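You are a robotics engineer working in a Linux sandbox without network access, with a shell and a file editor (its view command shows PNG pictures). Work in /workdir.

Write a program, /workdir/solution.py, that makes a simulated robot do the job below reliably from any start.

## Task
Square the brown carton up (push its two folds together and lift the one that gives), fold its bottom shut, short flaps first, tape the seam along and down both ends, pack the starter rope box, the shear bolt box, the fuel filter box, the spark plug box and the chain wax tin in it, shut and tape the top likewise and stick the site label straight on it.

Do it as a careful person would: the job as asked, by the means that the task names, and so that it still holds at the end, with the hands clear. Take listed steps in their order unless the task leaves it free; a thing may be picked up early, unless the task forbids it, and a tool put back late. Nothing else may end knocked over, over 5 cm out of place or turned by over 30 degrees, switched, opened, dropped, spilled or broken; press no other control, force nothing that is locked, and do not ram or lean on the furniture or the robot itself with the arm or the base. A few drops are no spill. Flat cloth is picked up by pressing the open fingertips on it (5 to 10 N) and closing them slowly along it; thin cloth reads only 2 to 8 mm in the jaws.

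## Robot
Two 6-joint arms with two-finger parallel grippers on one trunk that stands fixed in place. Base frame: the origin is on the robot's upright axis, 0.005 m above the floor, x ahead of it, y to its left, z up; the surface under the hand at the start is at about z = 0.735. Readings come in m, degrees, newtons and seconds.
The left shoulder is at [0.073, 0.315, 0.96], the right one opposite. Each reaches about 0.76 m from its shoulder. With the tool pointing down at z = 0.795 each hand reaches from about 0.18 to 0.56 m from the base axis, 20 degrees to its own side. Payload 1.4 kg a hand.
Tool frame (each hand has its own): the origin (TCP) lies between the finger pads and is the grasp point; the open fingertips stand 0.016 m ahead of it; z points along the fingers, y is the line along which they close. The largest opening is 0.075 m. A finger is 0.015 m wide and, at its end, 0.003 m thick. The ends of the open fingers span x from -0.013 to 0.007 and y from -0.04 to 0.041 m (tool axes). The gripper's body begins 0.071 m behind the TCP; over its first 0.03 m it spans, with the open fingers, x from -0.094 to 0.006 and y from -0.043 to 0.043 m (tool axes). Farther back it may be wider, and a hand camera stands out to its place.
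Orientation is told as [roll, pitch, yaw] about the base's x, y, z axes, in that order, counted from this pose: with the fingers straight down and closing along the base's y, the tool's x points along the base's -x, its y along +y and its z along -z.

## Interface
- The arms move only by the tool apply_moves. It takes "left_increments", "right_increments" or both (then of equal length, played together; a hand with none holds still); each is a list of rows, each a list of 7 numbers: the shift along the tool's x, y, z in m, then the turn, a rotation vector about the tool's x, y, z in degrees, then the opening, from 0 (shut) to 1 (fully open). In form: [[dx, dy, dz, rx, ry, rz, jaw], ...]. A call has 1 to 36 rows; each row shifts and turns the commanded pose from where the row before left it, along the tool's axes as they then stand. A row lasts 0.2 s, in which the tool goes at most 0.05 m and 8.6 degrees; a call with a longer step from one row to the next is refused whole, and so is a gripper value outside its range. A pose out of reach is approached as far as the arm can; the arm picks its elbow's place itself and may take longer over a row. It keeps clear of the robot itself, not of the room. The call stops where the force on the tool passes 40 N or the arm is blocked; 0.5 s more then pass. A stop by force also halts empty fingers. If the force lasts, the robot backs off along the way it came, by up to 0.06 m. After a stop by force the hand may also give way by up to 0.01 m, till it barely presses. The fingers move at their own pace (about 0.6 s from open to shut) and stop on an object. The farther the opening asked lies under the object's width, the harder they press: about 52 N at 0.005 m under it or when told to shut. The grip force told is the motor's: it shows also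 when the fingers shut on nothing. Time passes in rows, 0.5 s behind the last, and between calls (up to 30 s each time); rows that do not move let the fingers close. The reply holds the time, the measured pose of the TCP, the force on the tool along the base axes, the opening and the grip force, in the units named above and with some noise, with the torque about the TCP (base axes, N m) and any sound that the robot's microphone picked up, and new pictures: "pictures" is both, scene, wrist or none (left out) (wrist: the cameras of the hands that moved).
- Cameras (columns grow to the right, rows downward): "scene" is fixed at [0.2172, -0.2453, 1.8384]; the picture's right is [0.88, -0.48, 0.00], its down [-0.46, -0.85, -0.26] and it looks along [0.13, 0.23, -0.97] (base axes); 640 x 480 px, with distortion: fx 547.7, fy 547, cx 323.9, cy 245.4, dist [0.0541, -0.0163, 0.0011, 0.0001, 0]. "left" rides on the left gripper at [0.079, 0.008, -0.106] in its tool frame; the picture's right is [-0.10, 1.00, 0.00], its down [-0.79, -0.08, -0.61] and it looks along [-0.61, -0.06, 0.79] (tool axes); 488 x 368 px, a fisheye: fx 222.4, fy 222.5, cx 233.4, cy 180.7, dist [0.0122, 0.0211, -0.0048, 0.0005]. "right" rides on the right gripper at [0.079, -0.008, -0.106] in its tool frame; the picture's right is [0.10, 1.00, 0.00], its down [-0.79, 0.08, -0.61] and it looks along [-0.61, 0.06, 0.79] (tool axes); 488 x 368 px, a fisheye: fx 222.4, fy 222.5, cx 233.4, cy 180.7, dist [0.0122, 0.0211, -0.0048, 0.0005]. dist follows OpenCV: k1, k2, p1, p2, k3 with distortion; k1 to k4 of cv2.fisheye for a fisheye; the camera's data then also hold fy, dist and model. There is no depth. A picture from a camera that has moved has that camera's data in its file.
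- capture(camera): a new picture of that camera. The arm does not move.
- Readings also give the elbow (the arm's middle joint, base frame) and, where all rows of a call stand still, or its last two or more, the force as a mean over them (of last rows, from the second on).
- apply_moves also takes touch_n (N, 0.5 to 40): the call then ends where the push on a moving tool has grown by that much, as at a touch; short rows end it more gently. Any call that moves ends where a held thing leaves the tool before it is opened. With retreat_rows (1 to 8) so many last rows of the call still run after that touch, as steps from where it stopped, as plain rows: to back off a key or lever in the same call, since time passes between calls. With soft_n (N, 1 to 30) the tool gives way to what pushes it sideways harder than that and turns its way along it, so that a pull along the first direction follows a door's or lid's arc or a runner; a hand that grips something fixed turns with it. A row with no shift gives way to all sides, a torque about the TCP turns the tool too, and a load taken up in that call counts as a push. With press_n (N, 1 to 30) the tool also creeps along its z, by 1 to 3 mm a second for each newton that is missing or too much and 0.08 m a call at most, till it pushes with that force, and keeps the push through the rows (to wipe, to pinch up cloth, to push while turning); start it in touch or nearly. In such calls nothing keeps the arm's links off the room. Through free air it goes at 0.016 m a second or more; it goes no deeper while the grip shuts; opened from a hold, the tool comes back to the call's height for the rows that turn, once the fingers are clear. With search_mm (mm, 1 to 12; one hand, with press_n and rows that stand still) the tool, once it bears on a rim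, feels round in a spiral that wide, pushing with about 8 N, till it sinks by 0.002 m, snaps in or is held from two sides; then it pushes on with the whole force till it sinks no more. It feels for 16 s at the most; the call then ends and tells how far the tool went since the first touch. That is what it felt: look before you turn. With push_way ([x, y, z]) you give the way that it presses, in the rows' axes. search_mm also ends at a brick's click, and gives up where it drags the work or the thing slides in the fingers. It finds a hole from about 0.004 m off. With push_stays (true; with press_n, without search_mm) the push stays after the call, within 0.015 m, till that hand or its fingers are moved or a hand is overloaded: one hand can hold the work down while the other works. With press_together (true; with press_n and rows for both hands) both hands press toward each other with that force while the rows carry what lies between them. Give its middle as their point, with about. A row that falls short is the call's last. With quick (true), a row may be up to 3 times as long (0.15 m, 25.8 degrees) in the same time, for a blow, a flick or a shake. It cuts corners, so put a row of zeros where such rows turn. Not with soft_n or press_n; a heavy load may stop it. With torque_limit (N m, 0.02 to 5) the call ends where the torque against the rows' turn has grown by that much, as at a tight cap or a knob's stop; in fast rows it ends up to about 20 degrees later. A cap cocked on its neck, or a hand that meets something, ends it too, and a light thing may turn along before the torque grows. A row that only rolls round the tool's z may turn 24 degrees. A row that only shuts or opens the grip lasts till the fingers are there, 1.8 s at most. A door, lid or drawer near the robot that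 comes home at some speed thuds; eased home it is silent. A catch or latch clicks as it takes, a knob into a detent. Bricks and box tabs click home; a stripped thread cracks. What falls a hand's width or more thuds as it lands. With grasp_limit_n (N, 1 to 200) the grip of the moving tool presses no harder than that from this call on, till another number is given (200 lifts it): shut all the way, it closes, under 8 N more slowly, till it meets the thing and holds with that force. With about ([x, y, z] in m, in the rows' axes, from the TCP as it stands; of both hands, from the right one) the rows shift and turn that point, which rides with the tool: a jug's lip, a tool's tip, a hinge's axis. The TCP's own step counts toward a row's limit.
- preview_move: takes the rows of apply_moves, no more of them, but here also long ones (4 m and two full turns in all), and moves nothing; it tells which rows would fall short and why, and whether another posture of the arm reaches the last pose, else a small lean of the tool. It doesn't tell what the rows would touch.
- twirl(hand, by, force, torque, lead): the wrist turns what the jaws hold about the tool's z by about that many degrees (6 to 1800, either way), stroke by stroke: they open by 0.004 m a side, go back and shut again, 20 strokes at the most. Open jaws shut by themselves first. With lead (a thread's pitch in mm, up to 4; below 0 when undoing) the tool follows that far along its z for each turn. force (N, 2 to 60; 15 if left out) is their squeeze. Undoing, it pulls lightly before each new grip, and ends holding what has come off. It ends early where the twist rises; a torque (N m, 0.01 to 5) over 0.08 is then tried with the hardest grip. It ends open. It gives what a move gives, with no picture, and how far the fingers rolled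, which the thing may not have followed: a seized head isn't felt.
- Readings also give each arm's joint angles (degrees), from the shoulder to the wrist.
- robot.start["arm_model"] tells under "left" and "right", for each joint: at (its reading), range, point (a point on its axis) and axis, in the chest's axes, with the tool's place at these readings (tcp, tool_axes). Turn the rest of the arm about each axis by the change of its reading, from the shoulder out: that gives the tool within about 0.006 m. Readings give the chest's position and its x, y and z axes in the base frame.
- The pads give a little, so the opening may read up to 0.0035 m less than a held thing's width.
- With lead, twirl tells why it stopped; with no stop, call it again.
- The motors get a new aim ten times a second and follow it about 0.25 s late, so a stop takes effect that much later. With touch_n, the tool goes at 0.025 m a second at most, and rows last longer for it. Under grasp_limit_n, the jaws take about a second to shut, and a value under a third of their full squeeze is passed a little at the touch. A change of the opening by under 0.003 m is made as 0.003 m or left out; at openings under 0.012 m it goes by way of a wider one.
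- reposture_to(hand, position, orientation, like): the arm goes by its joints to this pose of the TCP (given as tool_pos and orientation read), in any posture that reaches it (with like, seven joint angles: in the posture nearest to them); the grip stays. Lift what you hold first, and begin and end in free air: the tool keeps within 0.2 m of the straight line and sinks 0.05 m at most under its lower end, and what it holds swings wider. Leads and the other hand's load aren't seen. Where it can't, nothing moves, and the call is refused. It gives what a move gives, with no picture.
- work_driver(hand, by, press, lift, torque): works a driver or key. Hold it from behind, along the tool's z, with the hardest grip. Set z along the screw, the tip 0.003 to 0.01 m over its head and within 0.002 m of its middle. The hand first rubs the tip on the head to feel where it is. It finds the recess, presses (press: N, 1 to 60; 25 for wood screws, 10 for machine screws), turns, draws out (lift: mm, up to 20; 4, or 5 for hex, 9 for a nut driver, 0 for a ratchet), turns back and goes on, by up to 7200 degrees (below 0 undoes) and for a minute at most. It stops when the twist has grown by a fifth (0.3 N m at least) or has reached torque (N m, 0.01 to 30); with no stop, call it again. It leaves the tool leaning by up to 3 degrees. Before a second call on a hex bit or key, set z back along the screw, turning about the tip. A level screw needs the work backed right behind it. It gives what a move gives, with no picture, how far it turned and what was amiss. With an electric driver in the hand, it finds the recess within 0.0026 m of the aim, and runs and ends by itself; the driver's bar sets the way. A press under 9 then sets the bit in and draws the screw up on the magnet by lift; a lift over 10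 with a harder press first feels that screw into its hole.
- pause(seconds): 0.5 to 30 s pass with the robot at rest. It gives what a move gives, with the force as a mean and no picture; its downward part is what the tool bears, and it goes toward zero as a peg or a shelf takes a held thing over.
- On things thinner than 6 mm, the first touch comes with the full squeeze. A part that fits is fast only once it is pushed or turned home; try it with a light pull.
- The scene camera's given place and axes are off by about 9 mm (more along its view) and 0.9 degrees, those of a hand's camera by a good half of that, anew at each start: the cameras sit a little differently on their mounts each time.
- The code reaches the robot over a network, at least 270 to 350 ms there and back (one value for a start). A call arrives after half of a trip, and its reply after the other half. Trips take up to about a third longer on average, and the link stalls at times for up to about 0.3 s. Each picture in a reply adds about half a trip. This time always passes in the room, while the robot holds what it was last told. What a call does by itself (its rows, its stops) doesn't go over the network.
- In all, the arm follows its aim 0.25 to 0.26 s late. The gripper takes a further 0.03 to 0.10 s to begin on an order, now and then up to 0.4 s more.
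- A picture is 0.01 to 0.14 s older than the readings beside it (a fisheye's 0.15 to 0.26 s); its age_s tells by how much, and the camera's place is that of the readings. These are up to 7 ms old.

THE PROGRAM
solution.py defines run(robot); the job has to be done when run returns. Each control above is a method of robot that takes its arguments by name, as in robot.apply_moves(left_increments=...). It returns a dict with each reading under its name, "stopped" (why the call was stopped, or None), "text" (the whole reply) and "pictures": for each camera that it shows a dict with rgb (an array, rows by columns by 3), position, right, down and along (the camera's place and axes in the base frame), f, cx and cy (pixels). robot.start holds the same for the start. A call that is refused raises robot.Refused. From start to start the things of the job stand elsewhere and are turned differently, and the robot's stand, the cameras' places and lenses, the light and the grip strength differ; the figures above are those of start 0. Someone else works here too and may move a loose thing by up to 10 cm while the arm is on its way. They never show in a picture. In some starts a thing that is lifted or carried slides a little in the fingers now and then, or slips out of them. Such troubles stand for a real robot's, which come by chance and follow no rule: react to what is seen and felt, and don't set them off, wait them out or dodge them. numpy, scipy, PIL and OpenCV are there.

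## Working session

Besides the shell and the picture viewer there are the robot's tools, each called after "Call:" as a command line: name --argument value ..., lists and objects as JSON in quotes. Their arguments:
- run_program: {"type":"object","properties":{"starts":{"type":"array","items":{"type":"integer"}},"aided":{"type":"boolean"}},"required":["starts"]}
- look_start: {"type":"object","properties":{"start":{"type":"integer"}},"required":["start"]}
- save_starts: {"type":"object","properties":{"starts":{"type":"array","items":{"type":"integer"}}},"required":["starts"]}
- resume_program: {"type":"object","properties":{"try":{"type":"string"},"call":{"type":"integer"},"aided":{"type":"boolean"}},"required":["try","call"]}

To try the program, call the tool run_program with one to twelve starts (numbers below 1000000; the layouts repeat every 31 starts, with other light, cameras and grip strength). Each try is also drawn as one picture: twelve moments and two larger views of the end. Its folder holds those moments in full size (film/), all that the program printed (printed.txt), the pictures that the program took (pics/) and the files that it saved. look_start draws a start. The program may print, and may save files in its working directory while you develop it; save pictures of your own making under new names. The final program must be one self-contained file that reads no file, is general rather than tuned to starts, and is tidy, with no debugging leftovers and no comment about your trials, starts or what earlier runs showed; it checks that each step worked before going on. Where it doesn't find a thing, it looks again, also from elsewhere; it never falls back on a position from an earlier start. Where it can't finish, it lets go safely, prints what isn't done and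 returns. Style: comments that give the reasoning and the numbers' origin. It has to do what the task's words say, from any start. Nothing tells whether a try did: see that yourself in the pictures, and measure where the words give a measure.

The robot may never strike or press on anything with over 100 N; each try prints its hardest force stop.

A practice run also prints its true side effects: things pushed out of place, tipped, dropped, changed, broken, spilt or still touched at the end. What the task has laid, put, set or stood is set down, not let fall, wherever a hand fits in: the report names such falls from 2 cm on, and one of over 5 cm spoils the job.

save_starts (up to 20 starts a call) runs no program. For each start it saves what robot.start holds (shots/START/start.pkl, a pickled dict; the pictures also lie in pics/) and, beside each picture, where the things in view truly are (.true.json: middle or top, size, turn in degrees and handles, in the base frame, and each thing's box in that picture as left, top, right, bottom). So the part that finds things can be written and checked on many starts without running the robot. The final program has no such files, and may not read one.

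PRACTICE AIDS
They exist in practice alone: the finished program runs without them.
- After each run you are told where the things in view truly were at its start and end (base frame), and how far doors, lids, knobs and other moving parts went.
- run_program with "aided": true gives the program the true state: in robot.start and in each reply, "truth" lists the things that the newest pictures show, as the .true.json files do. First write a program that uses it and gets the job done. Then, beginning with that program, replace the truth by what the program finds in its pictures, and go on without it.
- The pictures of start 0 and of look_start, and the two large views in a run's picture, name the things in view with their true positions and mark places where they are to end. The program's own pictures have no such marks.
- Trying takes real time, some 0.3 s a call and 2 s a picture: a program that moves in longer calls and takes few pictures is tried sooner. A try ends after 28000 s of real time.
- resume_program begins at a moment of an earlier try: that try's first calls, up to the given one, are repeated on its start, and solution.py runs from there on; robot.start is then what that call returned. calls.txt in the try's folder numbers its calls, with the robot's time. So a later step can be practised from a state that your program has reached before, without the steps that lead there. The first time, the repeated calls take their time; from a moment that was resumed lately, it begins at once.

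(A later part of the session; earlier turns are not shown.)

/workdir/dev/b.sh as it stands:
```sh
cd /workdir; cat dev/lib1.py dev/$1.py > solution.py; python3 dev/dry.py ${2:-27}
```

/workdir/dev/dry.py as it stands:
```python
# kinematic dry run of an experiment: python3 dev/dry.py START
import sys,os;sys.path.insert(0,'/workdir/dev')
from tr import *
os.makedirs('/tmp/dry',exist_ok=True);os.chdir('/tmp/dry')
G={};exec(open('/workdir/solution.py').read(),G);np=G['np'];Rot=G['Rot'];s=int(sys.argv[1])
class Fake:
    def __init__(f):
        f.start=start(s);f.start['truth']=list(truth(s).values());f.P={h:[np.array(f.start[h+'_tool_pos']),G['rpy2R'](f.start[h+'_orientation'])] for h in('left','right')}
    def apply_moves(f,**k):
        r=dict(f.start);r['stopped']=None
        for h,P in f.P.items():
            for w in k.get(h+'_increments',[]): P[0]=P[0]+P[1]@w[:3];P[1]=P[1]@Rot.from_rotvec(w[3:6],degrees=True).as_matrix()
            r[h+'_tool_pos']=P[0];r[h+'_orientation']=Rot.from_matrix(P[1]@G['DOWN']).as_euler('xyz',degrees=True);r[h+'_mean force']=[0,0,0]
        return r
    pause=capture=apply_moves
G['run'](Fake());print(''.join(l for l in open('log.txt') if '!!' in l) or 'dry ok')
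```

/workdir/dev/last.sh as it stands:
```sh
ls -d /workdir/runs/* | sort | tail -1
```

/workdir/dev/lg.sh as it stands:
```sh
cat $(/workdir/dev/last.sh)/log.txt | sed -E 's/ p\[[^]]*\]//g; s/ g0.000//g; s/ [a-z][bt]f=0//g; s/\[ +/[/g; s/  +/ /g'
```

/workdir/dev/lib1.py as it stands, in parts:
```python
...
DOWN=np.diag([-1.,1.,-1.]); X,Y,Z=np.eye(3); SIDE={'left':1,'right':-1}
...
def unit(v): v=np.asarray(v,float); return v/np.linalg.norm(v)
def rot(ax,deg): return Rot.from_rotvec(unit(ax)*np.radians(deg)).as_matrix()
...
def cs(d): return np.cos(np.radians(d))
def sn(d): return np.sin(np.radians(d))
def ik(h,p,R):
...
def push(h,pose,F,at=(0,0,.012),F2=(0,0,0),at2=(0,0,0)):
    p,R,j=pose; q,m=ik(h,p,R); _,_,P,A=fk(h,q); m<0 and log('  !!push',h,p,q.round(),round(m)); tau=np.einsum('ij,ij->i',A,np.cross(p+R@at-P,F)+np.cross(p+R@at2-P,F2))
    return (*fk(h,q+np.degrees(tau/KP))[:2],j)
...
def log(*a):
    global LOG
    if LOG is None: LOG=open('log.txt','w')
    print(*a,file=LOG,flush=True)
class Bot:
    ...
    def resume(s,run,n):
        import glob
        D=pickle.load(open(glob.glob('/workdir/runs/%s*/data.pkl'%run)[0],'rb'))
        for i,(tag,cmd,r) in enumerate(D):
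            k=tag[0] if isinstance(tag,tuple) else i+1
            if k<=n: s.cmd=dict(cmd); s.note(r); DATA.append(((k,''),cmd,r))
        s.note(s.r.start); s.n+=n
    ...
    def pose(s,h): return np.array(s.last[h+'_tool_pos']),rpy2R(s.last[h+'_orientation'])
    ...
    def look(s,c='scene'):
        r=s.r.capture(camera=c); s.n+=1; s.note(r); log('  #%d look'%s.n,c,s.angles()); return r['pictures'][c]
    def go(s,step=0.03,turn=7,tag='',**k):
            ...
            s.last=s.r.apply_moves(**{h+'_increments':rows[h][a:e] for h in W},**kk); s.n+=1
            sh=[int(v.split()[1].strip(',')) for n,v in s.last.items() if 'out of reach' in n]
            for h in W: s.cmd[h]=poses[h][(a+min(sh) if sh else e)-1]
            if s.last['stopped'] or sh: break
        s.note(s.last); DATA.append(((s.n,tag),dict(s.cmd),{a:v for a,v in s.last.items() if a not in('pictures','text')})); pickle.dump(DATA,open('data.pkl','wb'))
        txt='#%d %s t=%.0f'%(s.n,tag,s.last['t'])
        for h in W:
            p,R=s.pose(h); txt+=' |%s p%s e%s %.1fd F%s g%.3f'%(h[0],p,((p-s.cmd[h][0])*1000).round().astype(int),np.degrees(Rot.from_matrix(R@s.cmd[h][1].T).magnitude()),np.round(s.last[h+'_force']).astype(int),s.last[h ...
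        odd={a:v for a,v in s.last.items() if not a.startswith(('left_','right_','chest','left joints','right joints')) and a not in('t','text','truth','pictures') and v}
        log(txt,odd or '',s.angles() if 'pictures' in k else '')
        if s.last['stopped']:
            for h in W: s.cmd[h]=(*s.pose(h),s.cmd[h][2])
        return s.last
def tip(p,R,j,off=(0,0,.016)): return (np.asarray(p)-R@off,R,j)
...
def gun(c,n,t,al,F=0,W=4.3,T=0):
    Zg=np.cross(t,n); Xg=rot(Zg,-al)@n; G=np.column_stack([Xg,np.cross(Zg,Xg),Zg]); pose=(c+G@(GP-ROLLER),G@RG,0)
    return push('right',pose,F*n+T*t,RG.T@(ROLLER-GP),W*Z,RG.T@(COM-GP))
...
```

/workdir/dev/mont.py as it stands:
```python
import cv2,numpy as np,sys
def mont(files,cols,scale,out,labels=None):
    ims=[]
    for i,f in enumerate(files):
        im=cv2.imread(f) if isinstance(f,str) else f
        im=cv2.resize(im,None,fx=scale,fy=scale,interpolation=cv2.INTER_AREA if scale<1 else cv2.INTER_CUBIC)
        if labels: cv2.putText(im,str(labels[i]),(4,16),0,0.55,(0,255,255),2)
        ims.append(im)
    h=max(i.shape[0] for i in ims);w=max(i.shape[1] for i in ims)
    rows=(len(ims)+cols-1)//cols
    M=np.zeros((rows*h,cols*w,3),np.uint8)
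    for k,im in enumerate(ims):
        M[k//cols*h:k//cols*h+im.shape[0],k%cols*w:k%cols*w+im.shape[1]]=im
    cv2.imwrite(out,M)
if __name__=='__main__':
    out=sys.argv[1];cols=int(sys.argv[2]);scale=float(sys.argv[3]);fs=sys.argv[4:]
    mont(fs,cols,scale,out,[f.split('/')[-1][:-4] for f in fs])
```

Call:
run_program --starts '[27]' --aided true

```text
start 27: the program ran to its end; ended at 46 s after 12 calls; force stops 0; side effects: sp gun is still touched; picture: runs/016_start27/film.png
truly, at the start (base frame, m): brown carton middle [0.522, 0.052, 0.736], turned -84.0 degrees; starter rope box middle [0.53, 0.295, 0.746], turned -68.0 degrees; brown carton inside top [0.478, 0.047, 0.813], turned -84.0 degrees; shear bolt box middle [0.501, 0.492, 0.749], turned 57.0 degrees; fuel filter box middle [0.413, 0.349, 0.753], turned -27.0 degrees; spark plug box middle [0.375, 0.026, 0.747], turned 103.0 degrees; chain wax tin middle [0.483, -0.448, 0.752], turned -67.0 degrees; site label middle [0.669, 0.297, 0.809], turned -93.0 degrees; red tape gun middle [0.55, -0.296, 0.763], turned 11.0 degrees; brown carton right bottom flap middle [0.457, -0.141, 0.739], turned to -0.0 degrees (shut 90.0, open 0.0); brown carton back bottom flap middle [0.449, -0.106, 0.745], turned to 0.0 degrees (shut 90.0, open 0.0); brown carton right wall middle [0.542, -0.132, 0.739], turned to 2.0 degrees (shut 90.0, open 0.0); brown carton back wall middle [0.538, -0.097, 0.745], turned to 178.0 degrees (shut 90.0, open 0.0)
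truly, at the end (base frame, m): brown carton middle [0.522, 0.052, 0.736], turned -84.0 degrees; starter rope box middle [0.53, 0.295, 0.746], turned -68.0 degrees; brown carton inside top [0.478, 0.047, 0.813], turned -84.0 degrees; shear bolt box middle [0.501, 0.492, 0.749], turned 57.0 degrees; fuel filter box middle [0.413, 0.349, 0.753], turned -27.0 degrees; spark plug box middle [0.375, 0.026, 0.747], turned 103.0 degrees; chain wax tin middle [0.483, -0.448, 0.752], turned -67.0 degrees; site label middle [0.669, 0.297, 0.809], turned -93.0 degrees; red tape gun middle [0.531, 0.046, 0.915], turned 10.0 degrees; brown carton left bottom flap middle [0.434, 0.078, 0.742], turned to 0.0 degrees (shut 90.0, open 0.0); brown carton left wall middle [0.518, 0.087, 0.742], turned to 2.0 degrees (shut 90.0, open 0.0); brown carton front bottom flap middle [0.434, 0.043, 0.736], turned to 0.0 degrees (shut 90.0, open 0.0); brown carton left top flap middle [0.603, 0.096, 0.742], turned to 0.0 degrees (shut 90.0, open 0.0); brown carton front top flap middle [0.61, 0.061, 0.736], turned to 0.0 degrees (shut 90.0, open 0.0); brown carton back wall middle [0.538, -0.097, 0.745], turned to 178.0 degrees (shut 90.0, open 0.0); brown carton back bottom flap middle [0.449, -0.106, 0.745], turned to 0.0 degrees (shut 90.0, open 0.0)
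truly, parts that move: brown carton right bottom flap turns from 90 (shut) to 0 (open) degrees: -0 at the start, -0 to -0 on the way, -0 at the end; brown carton back bottom flap turns from 90 (shut) to 0 (open) degrees: 0 at the start, 0 to 0 on the way, 0 at the end; brown carton right wall turns from 90 (shut) to 0 (open) degrees: 2 at the start, 2 to 2 on the way, 2 at the end; brown carton back wall turns from 90 (shut) to 0 (open) degrees: 178 at the start, 178 to 178 on the way, 178 at the end; brown carton back top flap turns from 90 (shut) to 0 (open) degrees: 0 at the start, 0 to 0 on the way, 0 at the end; brown carton front bottom flap turns from 90 (shut) to 0 (open) degrees: 0 at the start, 0 to 0 on the way, 0 at the end; brown carton front top flap turns from 90 (shut) to 0 (open) degrees: 0 at the start, 0 to 0 on the way, 0 at the end; brown carton left bottom flap turns from 90 (shut) to 0 (open) degrees: 0 at the start, 0 to 0 on the way, 0 at the end
```

```bash
cd /workdir && dev/lg.sh | sed 's/bw=.*in=/in=/'; python3 dev/sm.py -c left,scene -f 3 -p .5,.05,.8 -s 380 -n 4
```

```text
#1 above t=3 |r e[3 -2 6] 0.6d F[0 -1 1] g0.053 
#2 down t=5 |r e[4 -3 5] 0.5d F[-1 0 2] g0.053 
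#3 shut t=6 |r e[4 -1 5] 0.5d F[-1 -1 2] g0.022 
#4 over t=12 |l e[1 2 4] 1.0d F[0 1 2] g0.075 |r e[-1 -7 -28] 7.7d F[-1 -1 -4] g0.022 in=[0.478, 0.047, 0.813] -84.0
 gun [0.495, 0.027, 0.95] 11.0 87 [0.801, 1.098]
#5 t=15 |r e[-2 -6 -27] 7.6d F[1 0 -2] g0.022 
#6 touch t=19 |l e[1 2 4] 1.0d F[-1 0 1] g0.075 |r e[15 7 40] 11.6d F[-2 -1 4] g0.022 in=[0.478, 0.047, 0.813] -84.0
 gun [0.492, 0.028, 0.889] 12.0 88 [0.74, 1.037]
#7 pull t=24 |l e[1 2 4] 1.0d F[0 2 2] g0.075 |r e[20 9 32] 13.1d F[2 1 3] g0.022 in=[0.478, 0.047, 0.813] -84.0
 gun [0.421, 0.007, 0.887] 12.0 88 [0.74, 1.033]
#8 lift t=28 |l e[1 2 4] 1.0d F[0 0 2] g0.075 |r e[-7 -7 -36] 8.0d F[-1 0 -6] g0.022 in=[0.478, 0.047, 0.813] -84.0
 gun [0.414, 0.006, 0.906] 12.0 88 [0.757, 1.055]
#9 t=31 |r e[-7 -7 -30] 6.2d F[-4 -1 -4] g0.022 
#10 touch t=35 |l e[1 2 4] 1.0d F[0 0 1] g0.075 |r e[15 16 55] 13.7d F[-3 -2 9] g0.022 in=[0.478, 0.047, 0.813] -84.0
 gun [0.456, 0.023, 0.907] 10.0 88 [0.741, 1.072]
#11 pull t=40 |l e[1 2 4] 1.0d F[0 1 1] g0.075 |r e[11 19 63] 14.0d F[-5 -1 9] g0.022 in=[0.478, 0.047, 0.813] -84.0
 gun [0.528, 0.05, 0.906] 12.0 88 [0.74, 1.072]
#12 lift t=45 |l e[1 2 4] 1.0d F[0 1 2] g0.075 |r e[-7 -4 -48] 8.3d F[0 0 -5] g0.022 in=[0.478, 0.047, 0.813] -84.0
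 gun [0.531, 0.046, 0.915] 10.0 87 [0.749, 1.081]
```

View /workdir/v/a.png

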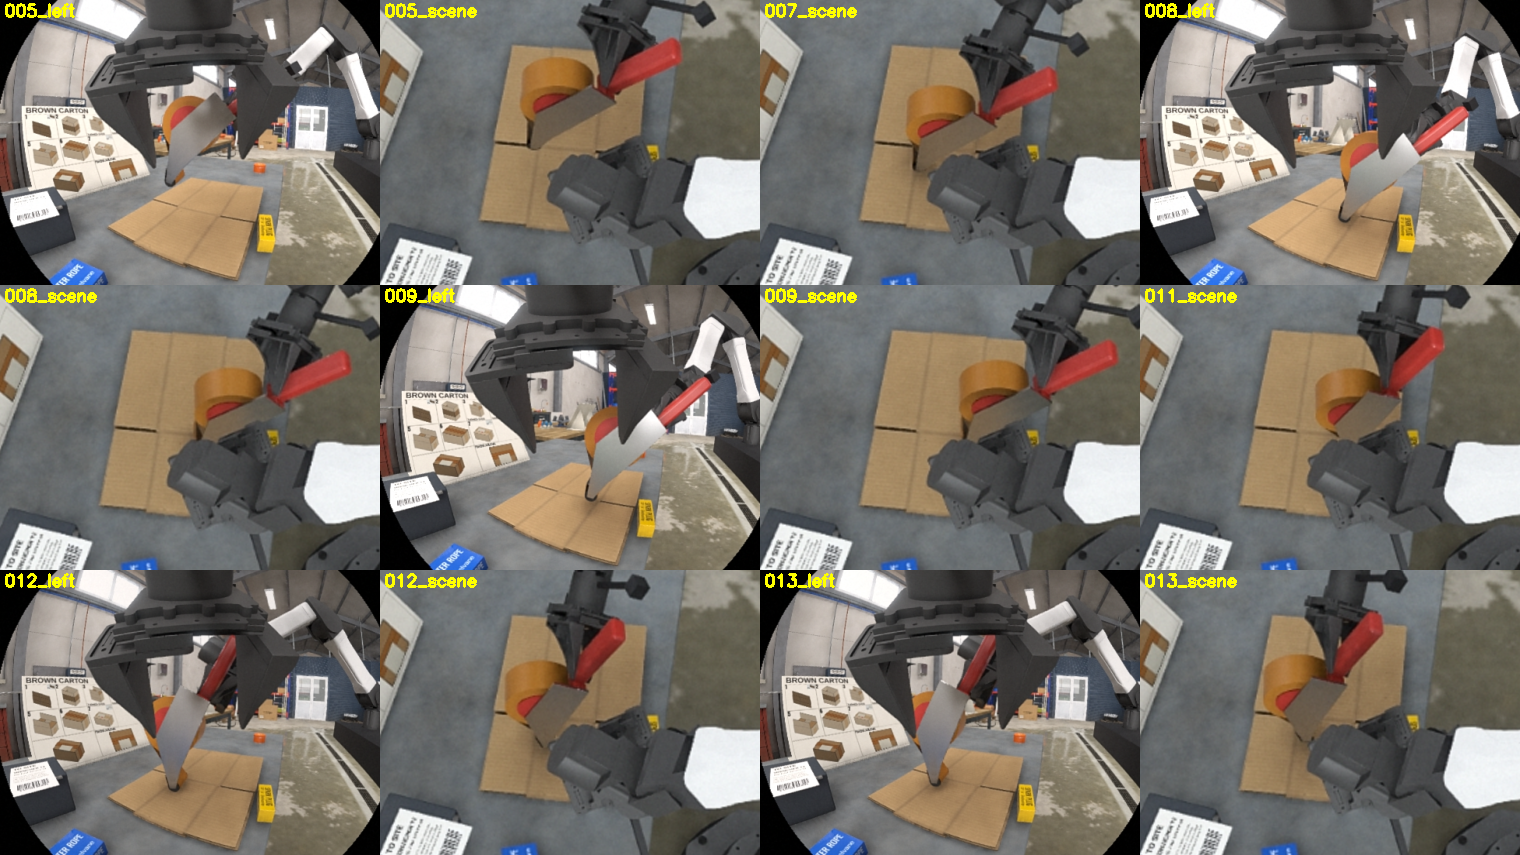

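```bash
cd /workdir && cat > dev/e6.py <<'EOF'
def run(robot):
    b=Bot(robot); g=b.T['red tape gun']; G=rot(Z,g['yaw']); o=np.array(g['centre']); z0=.734
    p=o+G@GP; R=G@RG
    b.go(right=[(p+.15*Z,R,.7),(p+.08*Z,R,.7)],tag='above')
    b.go(right=(p-.005*Z,R,.7),step=.015,tag='down')
    b.go(right=(None,None,0),tag='shut')
    L=(np.array([.42,.13,.98]),rot(Z,-45)@rot(Y,-10)@DOWN,1); cp=L[0]+L[1]@[.079,.008,-.106]
    c=L[0]+L[1]@[.06,.0,.0]
    b.go(right=(p+.15*Z,R,0),left=L)
    for G in (rot(Z,60)@rot(Y,-10),rot(Z,60)@rot(Y,-45),rot(Z,60)@rot(Y,-45)@rot(X,50),rot(Z,60)@rot(Y,-45)@rot(X,-40)):
        b.go(right=[gun(c-.04*Z,G[:,0],-G[:,1],0),gun(c-.01*Z,G[:,0],-G[:,1],0)],tag='show'); b.look('left'); log(b.T['red tape gun'])
EOF
dev/b.sh e6
```

```text
  !!push right [0.281 0.071 0.794] [  59.   56.  147. -108.   89.   -0.] -20
  !!push right [0.281 0.071 0.824] [  59.   47.  151. -102.   89.   -0.] -14
  !!IK right show 5 8 [0.288 0.082 0.836] [  59.   55.  147. -115.   89.    0.] -27
  !!push right [0.283 0.049 0.812] [  35.   66.  130. -119.   29.   44.] -31
  !!push right [0.283 0.049 0.842] [  35.   59.  134. -115.   29.   44.] -27
  !!IK right show 6 9 [0.289 0.053 0.831] [  35.   65.  130. -123.   30.   44.] -35
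  !!push right [0.296 0.08  0.779] [  75.   68.  129. -111.  135.  -29.] -23
  !!push right [0.296 0.08  0.809] [  75.   61.  133. -107.  135.  -29.] -19
  !!IK right show 12 15 [0.298 0.089 0.809] [  75.   67.  129. -116.  135.  -29.] -28
```

```bash
cd /workdir && cat > dev/e6.py <<'EOF'
def run(robot):
    b=Bot(robot); g=b.T['red tape gun']; G=rot(Z,g['yaw']); o=np.array(g['centre']); z0=.734
    p=o+G@GP; R=G@RG
    b.go(right=[(p+.15*Z,R,.7),(p+.08*Z,R,.7)],tag='above')
    b.go(right=(p-.005*Z,R,.7),step=.015,tag='down')
    b.go(right=(None,None,0),tag='shut')
    L=(np.array([.5,.0,1.02]),rot(Z,-70)@rot(Y,-45)@DOWN,1); cp=L[0]+L[1]@[.079,.008,-.106]
    c=L[0]+L[1]@[.07,.0,-.01]
    b.go(right=(p+.15*Z,R,0),left=L)
    for G in (rot(Z,65)@rot(Y,10),rot(Z,65)@rot(Y,10)@rot(X,-45),rot(Z,45)@rot(Y,10)@rot(X,30)):
        b.go(right=[gun(c-.04*Z,G[:,0],-G[:,1],0),gun(c-.0*Z,G[:,0],-G[:,1],0)],tag='show'); b.look('left'); log(b.T['red tape gun'])
EOF
dev/b.sh e6
```

```text
dry ok
```

Call:
run_program --starts '[27]' --aided true

```text
start 27: the program ran to its end; ended at 22 s after 10 calls; force stops 0; side effects: sp gun is still touched; picture: runs/017_start27/film.png
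truly, at the start (base frame, m): brown carton middle [0.522, 0.052, 0.736], turned -84.0 degrees; starter rope box middle [0.53, 0.295, 0.746], turned -68.0 degrees; brown carton inside top [0.478, 0.047, 0.813], turned -84.0 degrees; shear bolt box middle [0.501, 0.492, 0.749], turned 57.0 degrees; fuel filter box middle [0.413, 0.349, 0.753], turned -27.0 degrees; spark plug box middle [0.375, 0.026, 0.747], turned 103.0 degrees; chain wax tin middle [0.483, -0.448, 0.752], turned -67.0 degrees; site label middle [0.669, 0.297, 0.809], turned -93.0 degrees; red tape gun middle [0.55, -0.296, 0.763], turned 11.0 degrees; brown carton right bottom flap middle [0.457, -0.141, 0.739], turned to -0.0 degrees (shut 90.0, open 0.0); brown carton back bottom flap middle [0.449, -0.106, 0.745], turned to 0.0 degrees (shut 90.0, open 0.0); brown carton right wall middle [0.542, -0.132, 0.739], turned to 2.0 degrees (shut 90.0, open 0.0); brown carton back wall middle [0.538, -0.097, 0.745], turned to 178.0 degrees (shut 90.0, open 0.0)
truly, at the end (base frame, m): brown carton middle [0.522, 0.052, 0.736], turned -84.0 degrees; starter rope box middle [0.53, 0.295, 0.746], turned -68.0 degrees; brown carton inside top [0.478, 0.047, 0.813], turned -84.0 degrees; shear bolt box middle [0.501, 0.492, 0.749], turned 57.0 degrees; fuel filter box middle [0.413, 0.349, 0.753], turned -27.0 degrees; spark plug box middle [0.375, 0.026, 0.747], turned 103.0 degrees; chain wax tin middle [0.483, -0.448, 0.752], turned -67.0 degrees; site label middle [0.669, 0.297, 0.809], turned -93.0 degrees; red tape gun middle [0.353, -0.017, 1.022], turned 44.0 degrees; brown carton left wall middle [0.518, 0.087, 0.742], turned to 2.0 degrees (shut 90.0, open 0.0); brown carton left bottom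 flap middle [0.434, 0.078, 0.742], turned to 0.0 degrees (shut 90.0, open 0.0); brown carton front bottom flap middle [0.434, 0.043, 0.736], turned to 0.0 degrees (shut 90.0, open 0.0); brown carton back wall middle [0.538, -0.097, 0.745], turned to 178.0 degrees (shut 90.0, open 0.0); brown carton back bottom flap middle [0.449, -0.106, 0.745], turned to 0.0 degrees (shut 90.0, open 0.0); brown carton left top flap middle [0.603, 0.096, 0.742], turned to 0.0 degrees (shut 90.0, open 0.0); brown carton front top flap middle [0.61, 0.061, 0.736], turned to 0.0 degrees (shut 90.0, open 0.0)
truly, parts that move: brown carton right bottom flap turns from 90 (shut) to 0 (open) degrees: -0 at the start, -0 to -0 on the way, -0 at the end; brown carton back bottom flap turns from 90 (shut) to 0 (open) degrees: 0 at the start, 0 to 0 on the way, 0 at the end; brown carton right wall turns from 90 (shut) to 0 (open) degrees: 2 at the start, 2 to 2 on the way, 2 at the end; brown carton back wall turns from 90 (shut) to 0 (open) degrees: 178 at the start, 178 to 178 on the way, 178 at the end; brown carton back top flap turns from 90 (shut) to 0 (open) degrees: 0 at the start, 0 to 0 on the way, 0 at the end; brown carton front bottom flap turns from 90 (shut) to 0 (open) degrees: 0 at the start, 0 to 0 on the way, 0 at the end; brown carton front top flap turns from 90 (shut) to 0 (open) degrees: 0 at the start, 0 to 0 on the way, 0 at the end; brown carton left wall turns from 90 (shut) to 0 (open) degrees: 2 at the start, 2 to 2 on the way, 2 at the end
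```

```bash
cd /workdir && dev/lg.sh | sed 's/bw=.*in=/in=/'|grep -v name; python3 dev/sm.py -c left -f 1 -s 640 -n 3
```

```text
#1 above t=3 |r e[3 -2 6] 0.6d F[0 -1 1] g0.053 
#2 down t=5 |r e[4 -3 5] 0.5d F[-1 0 2] g0.053 
#3 shut t=6 |r e[4 -1 5] 0.5d F[-1 -1 2] g0.022 
#4 t=11 |l e[0 4 3] 0.9d F[-7 3 -3] g0.075 |r e[-22 -1 -34] 7.0d F[0 0 -7] g0.022 
#5 show t=14 |r e[-7 -12 -22] 5.2d F[-2 -1 -7] g0.022 
 #6 look left in=[0.478, 0.047, 0.813] -84.0
#7 show t=17 |r e[-12 -11 -37] 7.8d F[1 0 -6] g0.022 
 #8 look left in=[0.478, 0.047, 0.813] -84.0
#9 show t=21 |r e[-6 -10 -24] 5.8d F[-2 0 -7] g0.022 
 #10 look left in=[0.478, 0.047, 0.813] -84.0
```

View /workdir/v/a.png

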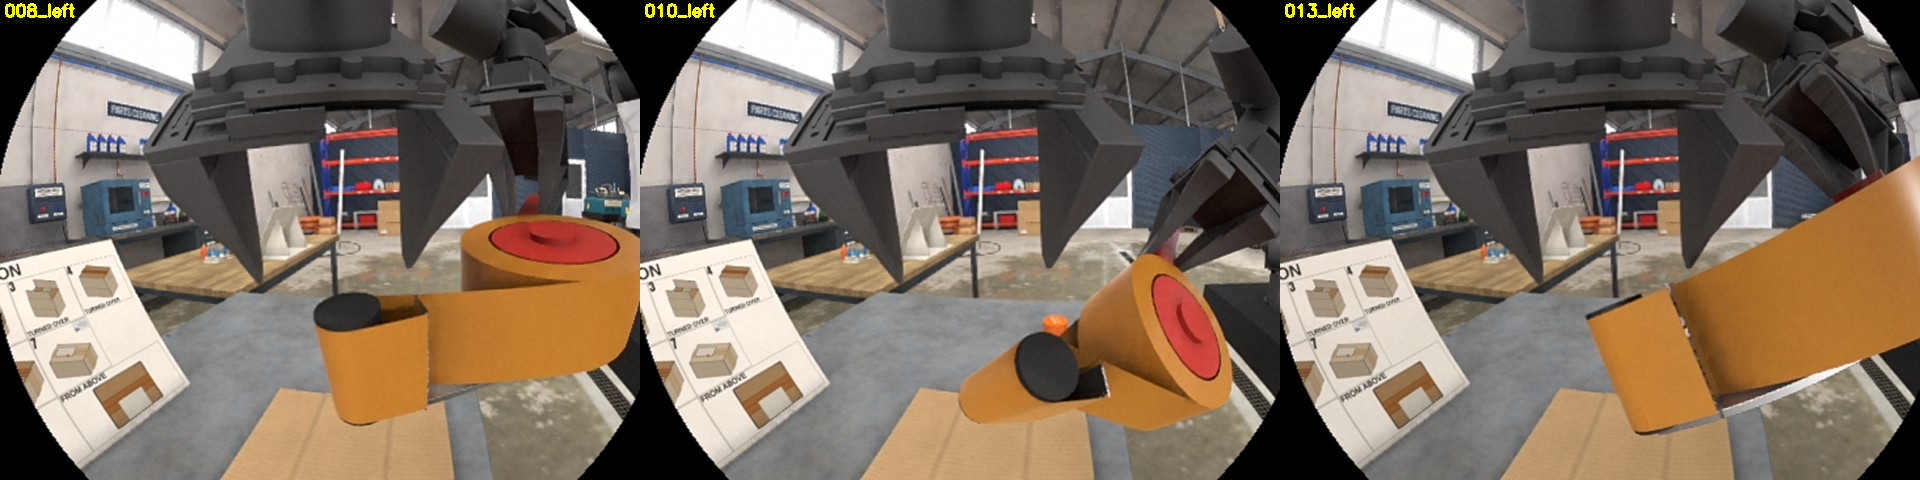

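```bash
cd /workdir
cat > dev/e7.py <<'EOF'
def run(robot):
    b=Bot(robot); I=b.T['inside']; yaw=I['yaw']; z0=b.T['chain wax tin']['foot_top_z'][0]
    u=rot(Z,yaw)@X; v=np.cross(Z,u); A=np.array([*I['top'][:2],z0])+.045*v-.11*u; Rz=rot(Z,yaw+90)
    def L(uu,z,lean,f=0,dn=0): return push('left',tip(A+uu*u+z*Z,Rz@rot(X,-lean)@rot(Y,-20)@DOWN,0),f*u-dn*Z,(0,0,.016))
    def Rr(uu,z,lean,f=0): return push('right',tip(A+uu*u+z*Z,Rz@rot(X,lean)@rot(Y,-20)@DOWN,0),-f*unit(uu*u+z*Z),(0,0,.008))
    def ang():
        w=[t['now'] for n,t in b.seen.items() if n.endswith('wall')][0]; return min(w,180-w)
    b.go(left=L(-.02,.1,45),right=Rr(.385,.1,0),tag='above')
    b.go(left=L(-.015,-.005,45),right=Rr(.385,-.008,0),tag='near',step=.015)
    b.go(left=L(0,0,45,6,3),right=Rr(.372,-.006,0,7),step=.012,turn=4,tag='sq')
    b.go(left=L(0,0,45,6,8),right=Rr(.36,.09,-8,9),step=.012,turn=4,tag='raise',pictures='scene')
    for f in (15,18,21,24,27,30):
        b.go(left=L(0,0,45,f*.6,f*.7),right=[Rr(.36,.09,-8,f)]*3,step=.006,turn=2,tag='f%d'%f,pictures='scene')
        if ang()>4: break
    for th in (60,80,95,105):
        b.go(left=L(0,0,52,3,8),right=Rr(.23+.15*cs(th),.15*sn(th)-.02,-12,3),step=.01,turn=3,tag='th%d'%th,pictures='scene')
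EOF
dev/b.sh e7
```

```text
  !!push right [ 0.528 -0.052  0.878] [ 32.  72.  14.  80. 109.  22.] -1
  !!IK right th95 3 4 [ 0.523 -0.035  0.872] [ 33.  73.  14.  79. 106.  22.] 0
  !!push right [ 0.525 -0.026  0.874] [ 35.  73.  14.  80. 110.  24.] -12
  !!IK right th105 2 3 [ 0.511 -0.017  0.863] [ 35.  74.  14.  79. 107.  25.] 0
```

Call:
run_program --starts '[27]' --aided true

```text
start 27: the program ran to its end; ended at 28 s after 12 calls; force stops 1, the hardest at 40 N; side effects: sp carton right is still touched; sp carton left is still touched; picture: runs/018_start27/film.png
truly, at the start (base frame, m): brown carton middle [0.522, 0.052, 0.736], turned -84.0 degrees; starter rope box middle [0.53, 0.295, 0.746], turned -68.0 degrees; brown carton inside top [0.478, 0.047, 0.813], turned -84.0 degrees; shear bolt box middle [0.501, 0.492, 0.749], turned 57.0 degrees; fuel filter box middle [0.413, 0.349, 0.753], turned -27.0 degrees; spark plug box middle [0.375, 0.026, 0.747], turned 103.0 degrees; chain wax tin middle [0.483, -0.448, 0.752], turned -67.0 degrees; site label middle [0.669, 0.297, 0.809], turned -93.0 degrees; red tape gun middle [0.55, -0.296, 0.763], turned 11.0 degrees; brown carton right bottom flap middle [0.457, -0.141, 0.739], turned to -0.0 degrees (shut 90.0, open 0.0); brown carton back bottom flap middle [0.449, -0.106, 0.745], turned to 0.0 degrees (shut 90.0, open 0.0); brown carton right wall middle [0.542, -0.132, 0.739], turned to 2.0 degrees (shut 90.0, open 0.0); brown carton back wall middle [0.538, -0.097, 0.745], turned to 178.0 degrees (shut 90.0, open 0.0)
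truly, at the end (base frame, m): brown carton middle [0.514, 0.057, 0.738], turned -87.0 degrees; starter rope box middle [0.53, 0.295, 0.746], turned -68.0 degrees; brown carton inside top [0.468, 0.054, 0.814], turned -87.0 degrees; shear bolt box middle [0.501, 0.492, 0.749], turned 57.0 degrees; fuel filter box middle [0.413, 0.349, 0.753], turned -27.0 degrees; spark plug box middle [0.372, 0.026, 0.747], turned 99.0 degrees; chain wax tin middle [0.483, -0.448, 0.752], turned -67.0 degrees; site label middle [0.669, 0.297, 0.809], turned -93.0 degrees; brown carton right wall middle [0.518, -0.032, 0.811], turned to 107.5 degrees (shut 90.0, open 0.0); brown carton left wall middle [0.505, 0.191, 0.812], turned to 107.5 degrees (shut 90.0, open 0.0); brown carton left top flap middle [0.59, 0.196, 0.814], turned to -0.0 degrees (shut 90.0, open 0.0); brown carton right bottom flap middle [0.433, -0.037, 0.81], turned to -0.1 degrees (shut 90.0, open 0.0); brown carton right top flap middle [0.603, -0.027, 0.813], turned to -0.0 degrees (shut 90.0, open 0.0); brown carton left bottom flap middle [0.42, 0.186, 0.81], turned to 0.0 degrees (shut 90.0, open 0.0); brown carton back wall middle [0.509, 0.102, 0.885], turned to 72.5 degrees (shut 90.0, open 0.0); brown carton front top flap middle [0.603, 0.062, 0.74], turned to 0.1 degrees (shut 90.0, open 0.0)
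truly, parts that move: brown carton right bottom flap turns from 90 (shut) to 0 (open) degrees: -0 at the start, -0.1 to -0 on the way, -0.1 at the end; brown carton back bottom flap turns from 90 (shut) to 0 (open) degrees: 0 at the start, 0 to 0 on the way, 0 at the end; brown carton right wall turns from 90 (shut) to 0 (open) degrees: 2 at the start, 2 to 107.5 on the way, 107.5 at the end; brown carton back wall turns from 90 (shut) to 0 (open) degrees: 178 at the start, 72.5 to 178 on the way, 72.5 at the end; brown carton left wall turns from 90 (shut) to 0 (open) degrees: 2 at the start, 2 to 107.5 on the way, 107.5 at the end; brown carton left bottom flap turns from 90 (shut) to 0 (open) degrees: 0 at the start, 0 to 0 on the way, 0 at the end; brown carton left top flap turns from 90 (shut) to 0 (open) degrees: 0 at the start, 0 to 0 on the way, -0 at the end; brown carton back top flap turns from 90 (shut) to 0 (open) degrees: 0 at the start, 0 to 0 on the way, -0 at the end
```

```bash
cd /workdir && cat $(dev/last.sh)/log.txt | sed -E 's/ e\[[^]]*\]//g; s/ g0.000//g; s/ [a-z][bt]f=0//g; s/\[ +/[/g; s/  +/ /g'; python3 dev/sm.py -p .5,.03,.8 -s 320 -n 5
```

```text
#1 above t=4 |l p[0.498 0.194 0.844] 1.1d F[-5 0 0] |r p[0.542 -0.225 0.85 ] 0.6d F[-6 -2 0] 
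#2 near t=6 |l p[0.508 0.19 0.751] 1.2d F[0 1 2] |r p[0.553 -0.22 0.754] 1.7d F[-1 0 3] 
#3 sq t=8 |l p[0.503 0.168 0.75 ] 3.0d F[0 5 3] |r p[0.55 -0.208 0.752] 6.7d F[2 -7 1] 
#4 raise t=11 |l p[0.509 0.174 0.749] 7.4d F[-1 8 11] |r p[0.535 -0.193 0.825] 8.9d F[-5 -9 0] bw=178 lw=2 rw=2 in=[0.474, 0.069, 0.833] -87.0
#5 f15 t=14 |l p[0.511 0.174 0.749] 9.9d F[-1 9 12] |r p[0.533 -0.189 0.827] 15.1d F[2 -13 1] bw=178 lw=2 rw=2 in=[0.475, 0.071, 0.833] -87.0
#6 f18 t=16 |l p[0.511 0.175 0.748] 11.6d F[-1 11 12] |r p[0.532 -0.186 0.826] 18.0d F[2 -14 2] bw=178 lw=2 rw=2 in=[0.475, 0.073, 0.833] -87.0
#7 f21 t=18 |l p[0.511 0.175 0.748] 13.1d F[-2 13 15] |r p[0.531 -0.185 0.826] 21.1d F[5 -17 4] bw=178 lw=2 rw=2 in=[0.474, 0.073, 0.833] -87.0
#8 f24 t=20 |l p[0.516 0.179 0.751] 15.7d F[0 2 0] |r p[0.529 -0.186 0.832] 26.1d F[-1 -2 1] {'stopped': 'stopped in row 4 (left hand): the force on the tool passed its limit at 40 N (the readings are from after the stop); the commanded pose is now the measured one', 'stops so far': '1, the hardest at 40 N', 'stopped in row 4 (left hand)': 'the force on the tool passed its limit at 40 N (the readings are from after the stop); the commanded pose is now the measured one'} bw=159 lw=20 rw=20 in=[0.474, 0.063, 0.822] -88.0
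#9 th60 t=22 |l p[0.514 0.18 0.747] 7.8d F[0 6 10] |r p[0.535 -0.144 0.864] 1.7d F[-7 -8 2] {'stops so far': '1, the hardest at 40 N'} bw=129 lw=50 rw=50 in=[0.477, 0.056, 0.813] -86.0
#10 th80 t=24 |l p[0.514 0.18 0.748] 7.8d F[0 5 10] |r p[0.532 -0.088 0.893] 1.4d F[-4 -7 5] {'stops so far': '1, the hardest at 40 N'} bw=104 lw=75 rw=75 in=[0.475, 0.053, 0.813] -84.0
 !!push right [0.528 -0.052 0.878] [32. 72. 14. 80. 109. 22.] -1
 !!IK right th95 3 4 [0.523 -0.035 0.872] [33. 73. 14. 79. 106. 22.] 0
#11 th95 t=26 |l p[0.514 0.18 0.748] 7.7d F[0 7 11] |r p[0.527 -0.037 0.882] 2.5d F[-2 -4 0] {'stops so far': '1, the hardest at 40 N'} bw=81 lw=98 rw=98 in=[0.474, 0.053, 0.815] -85.0
 !!push right [0.525 -0.026 0.874] [35. 73. 14. 80. 110. 24.] -12
 !!IK right th105 2 3 [0.511 -0.017 0.863] [35. 74. 14. 79. 107. 25.] 0
#12 th105 t=28 |l p[0.514 0.18 0.748] 7.7d F[0 6 10] |r p[0.515 -0.016 0.875] 3.0d F[-2 -3 2] {'stops so far': '1, the hardest at 40 N'} bw=72 lw=107 rw=107 in=[0.468, 0.054, 0.814] -87.0
```

View /workdir/v/a.png

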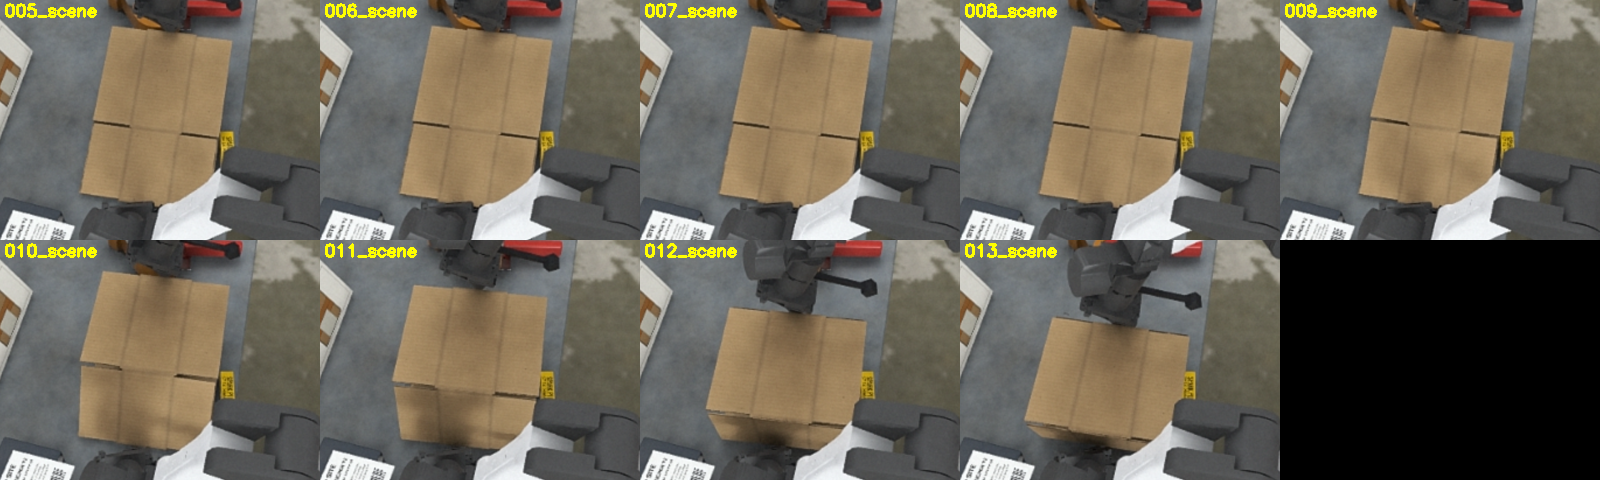

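```bash
cd /workdir && sed -i "s/and a not in('t','text','truth','pictures') and v}/and a not in('t','text','truth','pictures','stops so far') and not a.startswith('stopped ') and v}/" dev/lib1.py && cat > dev/lp.sh <<'EOF'
cat $(/workdir/dev/last.sh)/log.txt | sed -E 's/ e\[[^]]*\] [0-9.]*d//g; s/ g0.000//g; s/ [a-z][bt]f=0//g; s/\[ +/[/g; s/  +/ /g; s/0\././g; s/ bw=[0-9]*//'
EOF
chmod +x dev/lp.sh; cat > dev/e8.py <<'EOF'
def run(robot):
    b=Bot(robot); b.resume('018',12); yaw=-86; z0=.734
    u=rot(Z,yaw)@X; v=np.cross(Z,u); A=np.array([.472,.053,z0])+.045*v-.11*u; Rz=rot(Z,yaw+90)
    def L(uu,z,lean,f=0,dn=0): return push('left',tip(A+uu*u+z*Z,Rz@rot(X,-lean)@rot(Y,-20)@DOWN,0),f*u-dn*Z,(0,0,.016))
    def Rr(th,lean,f=0,dn=0,low=.02): return push('right',tip(A+(.225+.15*cs(th))*u+(.15*sn(th)-low)*Z,Rz@rot(X,lean)@rot(Y,-35)@DOWN,0),-f*u-dn*Z,(0,0,.008))
    for th in (95,80,65,50,40): b.go(right=Rr(th,-5),step=.005,turn=3,tag='rel%d'%th,pictures='scene')
    b.go(left=L(0,0,58,3,5),right=[Rr(th,-12,2.5,1.5) for th in (60,80,100)],step=.008,turn=3,tag='again',pictures='scene')
    b.go(right=[Rr(th,-20,2.5,2,.015) for th in (110,120)],step=.008,turn=3,tag='120',pictures='scene')
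    b.go(right=[Rr(th,-20,2.5,3,.015) for th in (130,)],step=.008,turn=3,tag='130',pictures='scene')
    for th in (110,95,80,65,50): b.go(right=Rr(th,-10),step=.005,turn=3,tag='rel%d'%th,pictures='scene')
EOF
dev/b.sh e8
```

```text
  !!push right [0.509 0.041 0.846] [ 46.  78.  14.  71. 126.  29.] -3
  !!IK right 130 3 4 [0.498 0.055 0.831] [ 46.  79.  14.  69. 123.  30.] 0
```

Call:
resume_program --try "018_start27" --call 12 --aided true

```text
start 27: the program ran to its end; ended at 65 s after 13 calls; force stops 1, the hardest at 40 N; side effects: sp rope is still touched; picture: runs/019_start27/film.png
truly, at the start (base frame, m): brown carton middle [0.522, 0.052, 0.736], turned -84.0 degrees; starter rope box middle [0.53, 0.295, 0.746], turned -68.0 degrees; brown carton inside top [0.478, 0.047, 0.813], turned -84.0 degrees; shear bolt box middle [0.501, 0.492, 0.749], turned 57.0 degrees; fuel filter box middle [0.413, 0.349, 0.753], turned -27.0 degrees; spark plug box middle [0.375, 0.026, 0.747], turned 103.0 degrees; chain wax tin middle [0.483, -0.448, 0.752], turned -67.0 degrees; site label middle [0.669, 0.297, 0.809], turned -93.0 degrees; red tape gun middle [0.55, -0.296, 0.763], turned 11.0 degrees; brown carton right bottom flap middle [0.457, -0.141, 0.739], turned to -0.0 degrees (shut 90.0, open 0.0); brown carton back bottom flap middle [0.449, -0.106, 0.745], turned to 0.0 degrees (shut 90.0, open 0.0); brown carton right wall middle [0.542, -0.132, 0.739], turned to 2.0 degrees (shut 90.0, open 0.0); brown carton back wall middle [0.538, -0.097, 0.745], turned to 178.0 degrees (shut 90.0, open 0.0)
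truly, at the end (base frame, m): brown carton middle [0.51, 0.044, 0.736], turned -89.0 degrees; starter rope box middle [0.53, 0.291, 0.746], turned -68.0 degrees; brown carton inside top [0.466, 0.043, 0.813], turned -89.0 degrees; shear bolt box middle [0.501, 0.492, 0.749], turned 57.0 degrees; fuel filter box middle [0.413, 0.349, 0.753], turned -27.0 degrees; spark plug box middle [0.366, 0.026, 0.747], turned 92.0 degrees; chain wax tin middle [0.483, -0.448, 0.752], turned -67.0 degrees; site label middle [0.669, 0.297, 0.809], turned -93.0 degrees; brown carton right wall middle [0.512, -0.073, 0.813], turned to 85.8 degrees (shut 90.0, open 0.0); brown carton left wall middle [0.509, 0.15, 0.813], turned to 85.8 degrees (shut 90.0, open 0.0); brown carton right top flap middle [0.597, -0.072, 0.812], turned to 0.0 degrees (shut 90.0, open 0.0); brown carton left top flap middle [0.594, 0.151, 0.813], turned to -0.0 degrees (shut 90.0, open 0.0); brown carton right bottom flap middle [0.427, -0.075, 0.812], turned to -0.1 degrees (shut 90.0, open 0.0); brown carton left bottom flap middle [0.424, 0.149, 0.813], turned to 0.0 degrees (shut 90.0, open 0.0); brown carton front top flap middle [0.599, 0.045, 0.736], turned to 0.7 degrees (shut 90.0, open 0.0); brown carton front bottom flap middle [0.421, 0.043, 0.737], turned to 0.9 degrees (shut 90.0, open 0.0)
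truly, parts that move: brown carton right bottom flap turns from 90 (shut) to 0 (open) degrees: -0 at the start, -0.1 to -0 on the way, -0.1 at the end; brown carton back bottom flap turns from 90 (shut) to 0 (open) degrees: 0 at the start, 0 to 0 on the way, 0 at the end; brown carton right wall turns from 90 (shut) to 0 (open) degrees: 2 at the start, 2 to 135 on the way, 85.8 at the end; brown carton back wall turns from 90 (shut) to 0 (open) degrees: 178 at the start, 45 to 178 on the way, 94.1 at the end; brown carton left wall turns from 90 (shut) to 0 (open) degrees: 2 at the start, 2 to 135 on the way, 85.8 at the end; brown carton left bottom flap turns from 90 (shut) to 0 (open) degrees: 0 at the start, 0 to 0 on the way, 0 at the end; brown carton left top flap turns from 90 (shut) to 0 (open) degrees: 0 at the start, 0 to 0 on the way, -0 at the end; brown carton back top flap turns from 90 (shut) to 0 (open) degrees: 0 at the start, 0 to 0 on the way, -0 at the end
```

```bash
cd /workdir && dev/lp.sh
```

```text
#13 rel95 t=30 |r p[.513 -.037 .876] F[4 2 1] lw=101 rw=101 in=[.467, .055, .814] -87.0
#14 rel80 t=33 |r p[.517 -.076 .875] F[2 2 1] lw=86 rw=86 in=[.469, .055, .814] -87.0
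#15 rel65 t=35 |r p[.52 -.112 .861] F[4 1 0] lw=73 rw=73 in=[.469, .055, .813] -87.0
#16 rel50 t=38 |r p[.523 -.147 .84 ] F[2 -1 1] lw=59 rw=59 in=[.469, .056, .813] -87.0
#17 rel40 t=40 |r p[.524 -.164 .828] F[0 -1 3] lw=51 rw=51 in=[.469, .056, .813] -87.0
#18 again t=46 |l p[.513 .181 .747] F[-1 3 9] |r p[.507 -.012 .879] F[-4 -5 -1] lw=106 rw=106 in=[.463, .066, .826] -9.0
#19 120 t=48 |r p[.507 .015 .866] F[-6 -11 0] lw=121 rw=121 in=[.465, .053, .815] -89.0
 !!push right [.509 .041 .846] [46. 78. 14. 71. 126. 29.] -3
 !!IK right 130 3 4 [.498 .055 .831] [46. 79. 14. 69. 123. 3.] 0
#20 130 t=50 |r p[.505 .032 .858] F[-1 -6 4] lw=135 rw=135 in=[.466, .037, .819] -89.0
#21 rel110 t=54 |r p[.508 .003 .869] F[2 3 0] lw=122 rw=122 in=[.466, .043, .813] -89.0
#22 rel95 t=56 |r p[.511 -.034 .876] F[4 2 0] lw=106 rw=106 in=[.466, .043, .813] -89.0
#23 rel80 t=59 |r p[.515 -.073 .871] F[4 3 0] lw=94 rw=94 in=[.466, .043, .813] -89.0
#24 rel65 t=62 |r p[.517 -.11 .856] F[3 2 0] lw=85 rw=85 in=[.466, .043, .813] -89.0
#25 rel50 t=64 |r p[.519 -.14 .834] F[3 2 0] lw=85 rw=85 in=[.466, .043, .813] -89.0
```

```bash
cd /workdir
python3 - <<'EOF'
exec(open('/workdir/dev/lib1.py').read())
for lean in (38,50,60):
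  for roll in (-45,0,45):
    print(lean,roll,end=': ')
    for pitch,x,z in ((70,.48,.81),(55,.48,.81),(40,.48,.81),(70,.33,.81),(55,.33,.81),(40,.33,.81),(-10,.45,.89),(-20,.45,.89),(-35,.45,.89),(-10,.38,.89),(-20,.38,.89),(-35,.38,.89),(-20,.38,.82),(-35,.38,.82)):
        R=rot(Y,-pitch)@rot(X,lean)@DOWN@rot(Z,roll); p,_,_=tip([x,-.115,z],R,0)
        print('%4d'%ik('right',p,R)[1],end='')
    print()
EOF
```

```text
38 -45:    9  35  47 -32   2  13  17  -1 -27  29  16  -3  29   7
38 0:   14  39  51 -25   5  15  17   0 -26  30  17  -1  29   9
38 45:   12  40  51 -30   5  14  21   6 -21  32  20   2  32  13
50 -45:    9  37  45 -36   3  11  23   7 -25  35  23   3  35  14
50 0:   15  42  42 -23   7  16  23   8 -22  35  23   5  35  16
50 45:   16  41  40 -22  11  17  27  13  -7  37  26   9  36  19
60 -45:   11  34  32 -32   4  13  27  13 -11  27  26   9  26  20
60 0:   18  31  30 -18  12  20  27  14  -7  27  26  11  26  21
60 45:   20  29  29 -14  13  22  27  18   0  27  27  15  27  24
```

```bash
cd /workdir && cat > dev/e9.py <<'EOF'
def run(robot):
    b=Bot(robot); b.resume('019',25); yaw=-89; z0=.734
    u=rot(Z,yaw)@X; v=np.cross(Z,u); c=np.array([.466,.043,z0+.079])+.045*v+.005*u; Rz=rot(Z,yaw+90)
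    def H(h,c,pitch,out=0,f=0,lean=45):
        s=SIDE[h]; return push(h,tip(c-s*(.116+out)*u,Rz@rot(Y,-pitch)@rot(X,-s*lean)@DOWN,0),s*f*u,(0,0,.016))
    def both(*a,**k): return {h:H(h,*a,**k) for h in SIDE}
    p,R,_=b.cmd['left']
    b.go(left=(p+.07*Z-.01*u,R,0))
    g=c-.025*v
    b.go(**both(g,60,.03),tag='beside',pictures='scene')
    b.go(**both(g,60,0,5),step=.008,tag='grip',pictures='scene')
    for pitch,x,z in ((50,.48,.11),(30,.47,.15),(10,.46,.18),(-5,.45,.19),(-18,.45,.185),(-18,.45,.145)):
        g=np.array([x,.02,z0+z]); b.go(**both(g,pitch,0,5),step=.012,turn=4,tag='p%d'%pitch,pictures='scene')
    b.go(**both(g,-18,.03),step=.008,tag='free',pictures='scene')
    b.go(**both(g+.05*Z,0,.05),step=.02,tag='free',pictures='both')
    for n,t in b.seen.items(): 'wall' in n and log(t)
EOF
dev/b.sh e9
```

```text
dry ok
```

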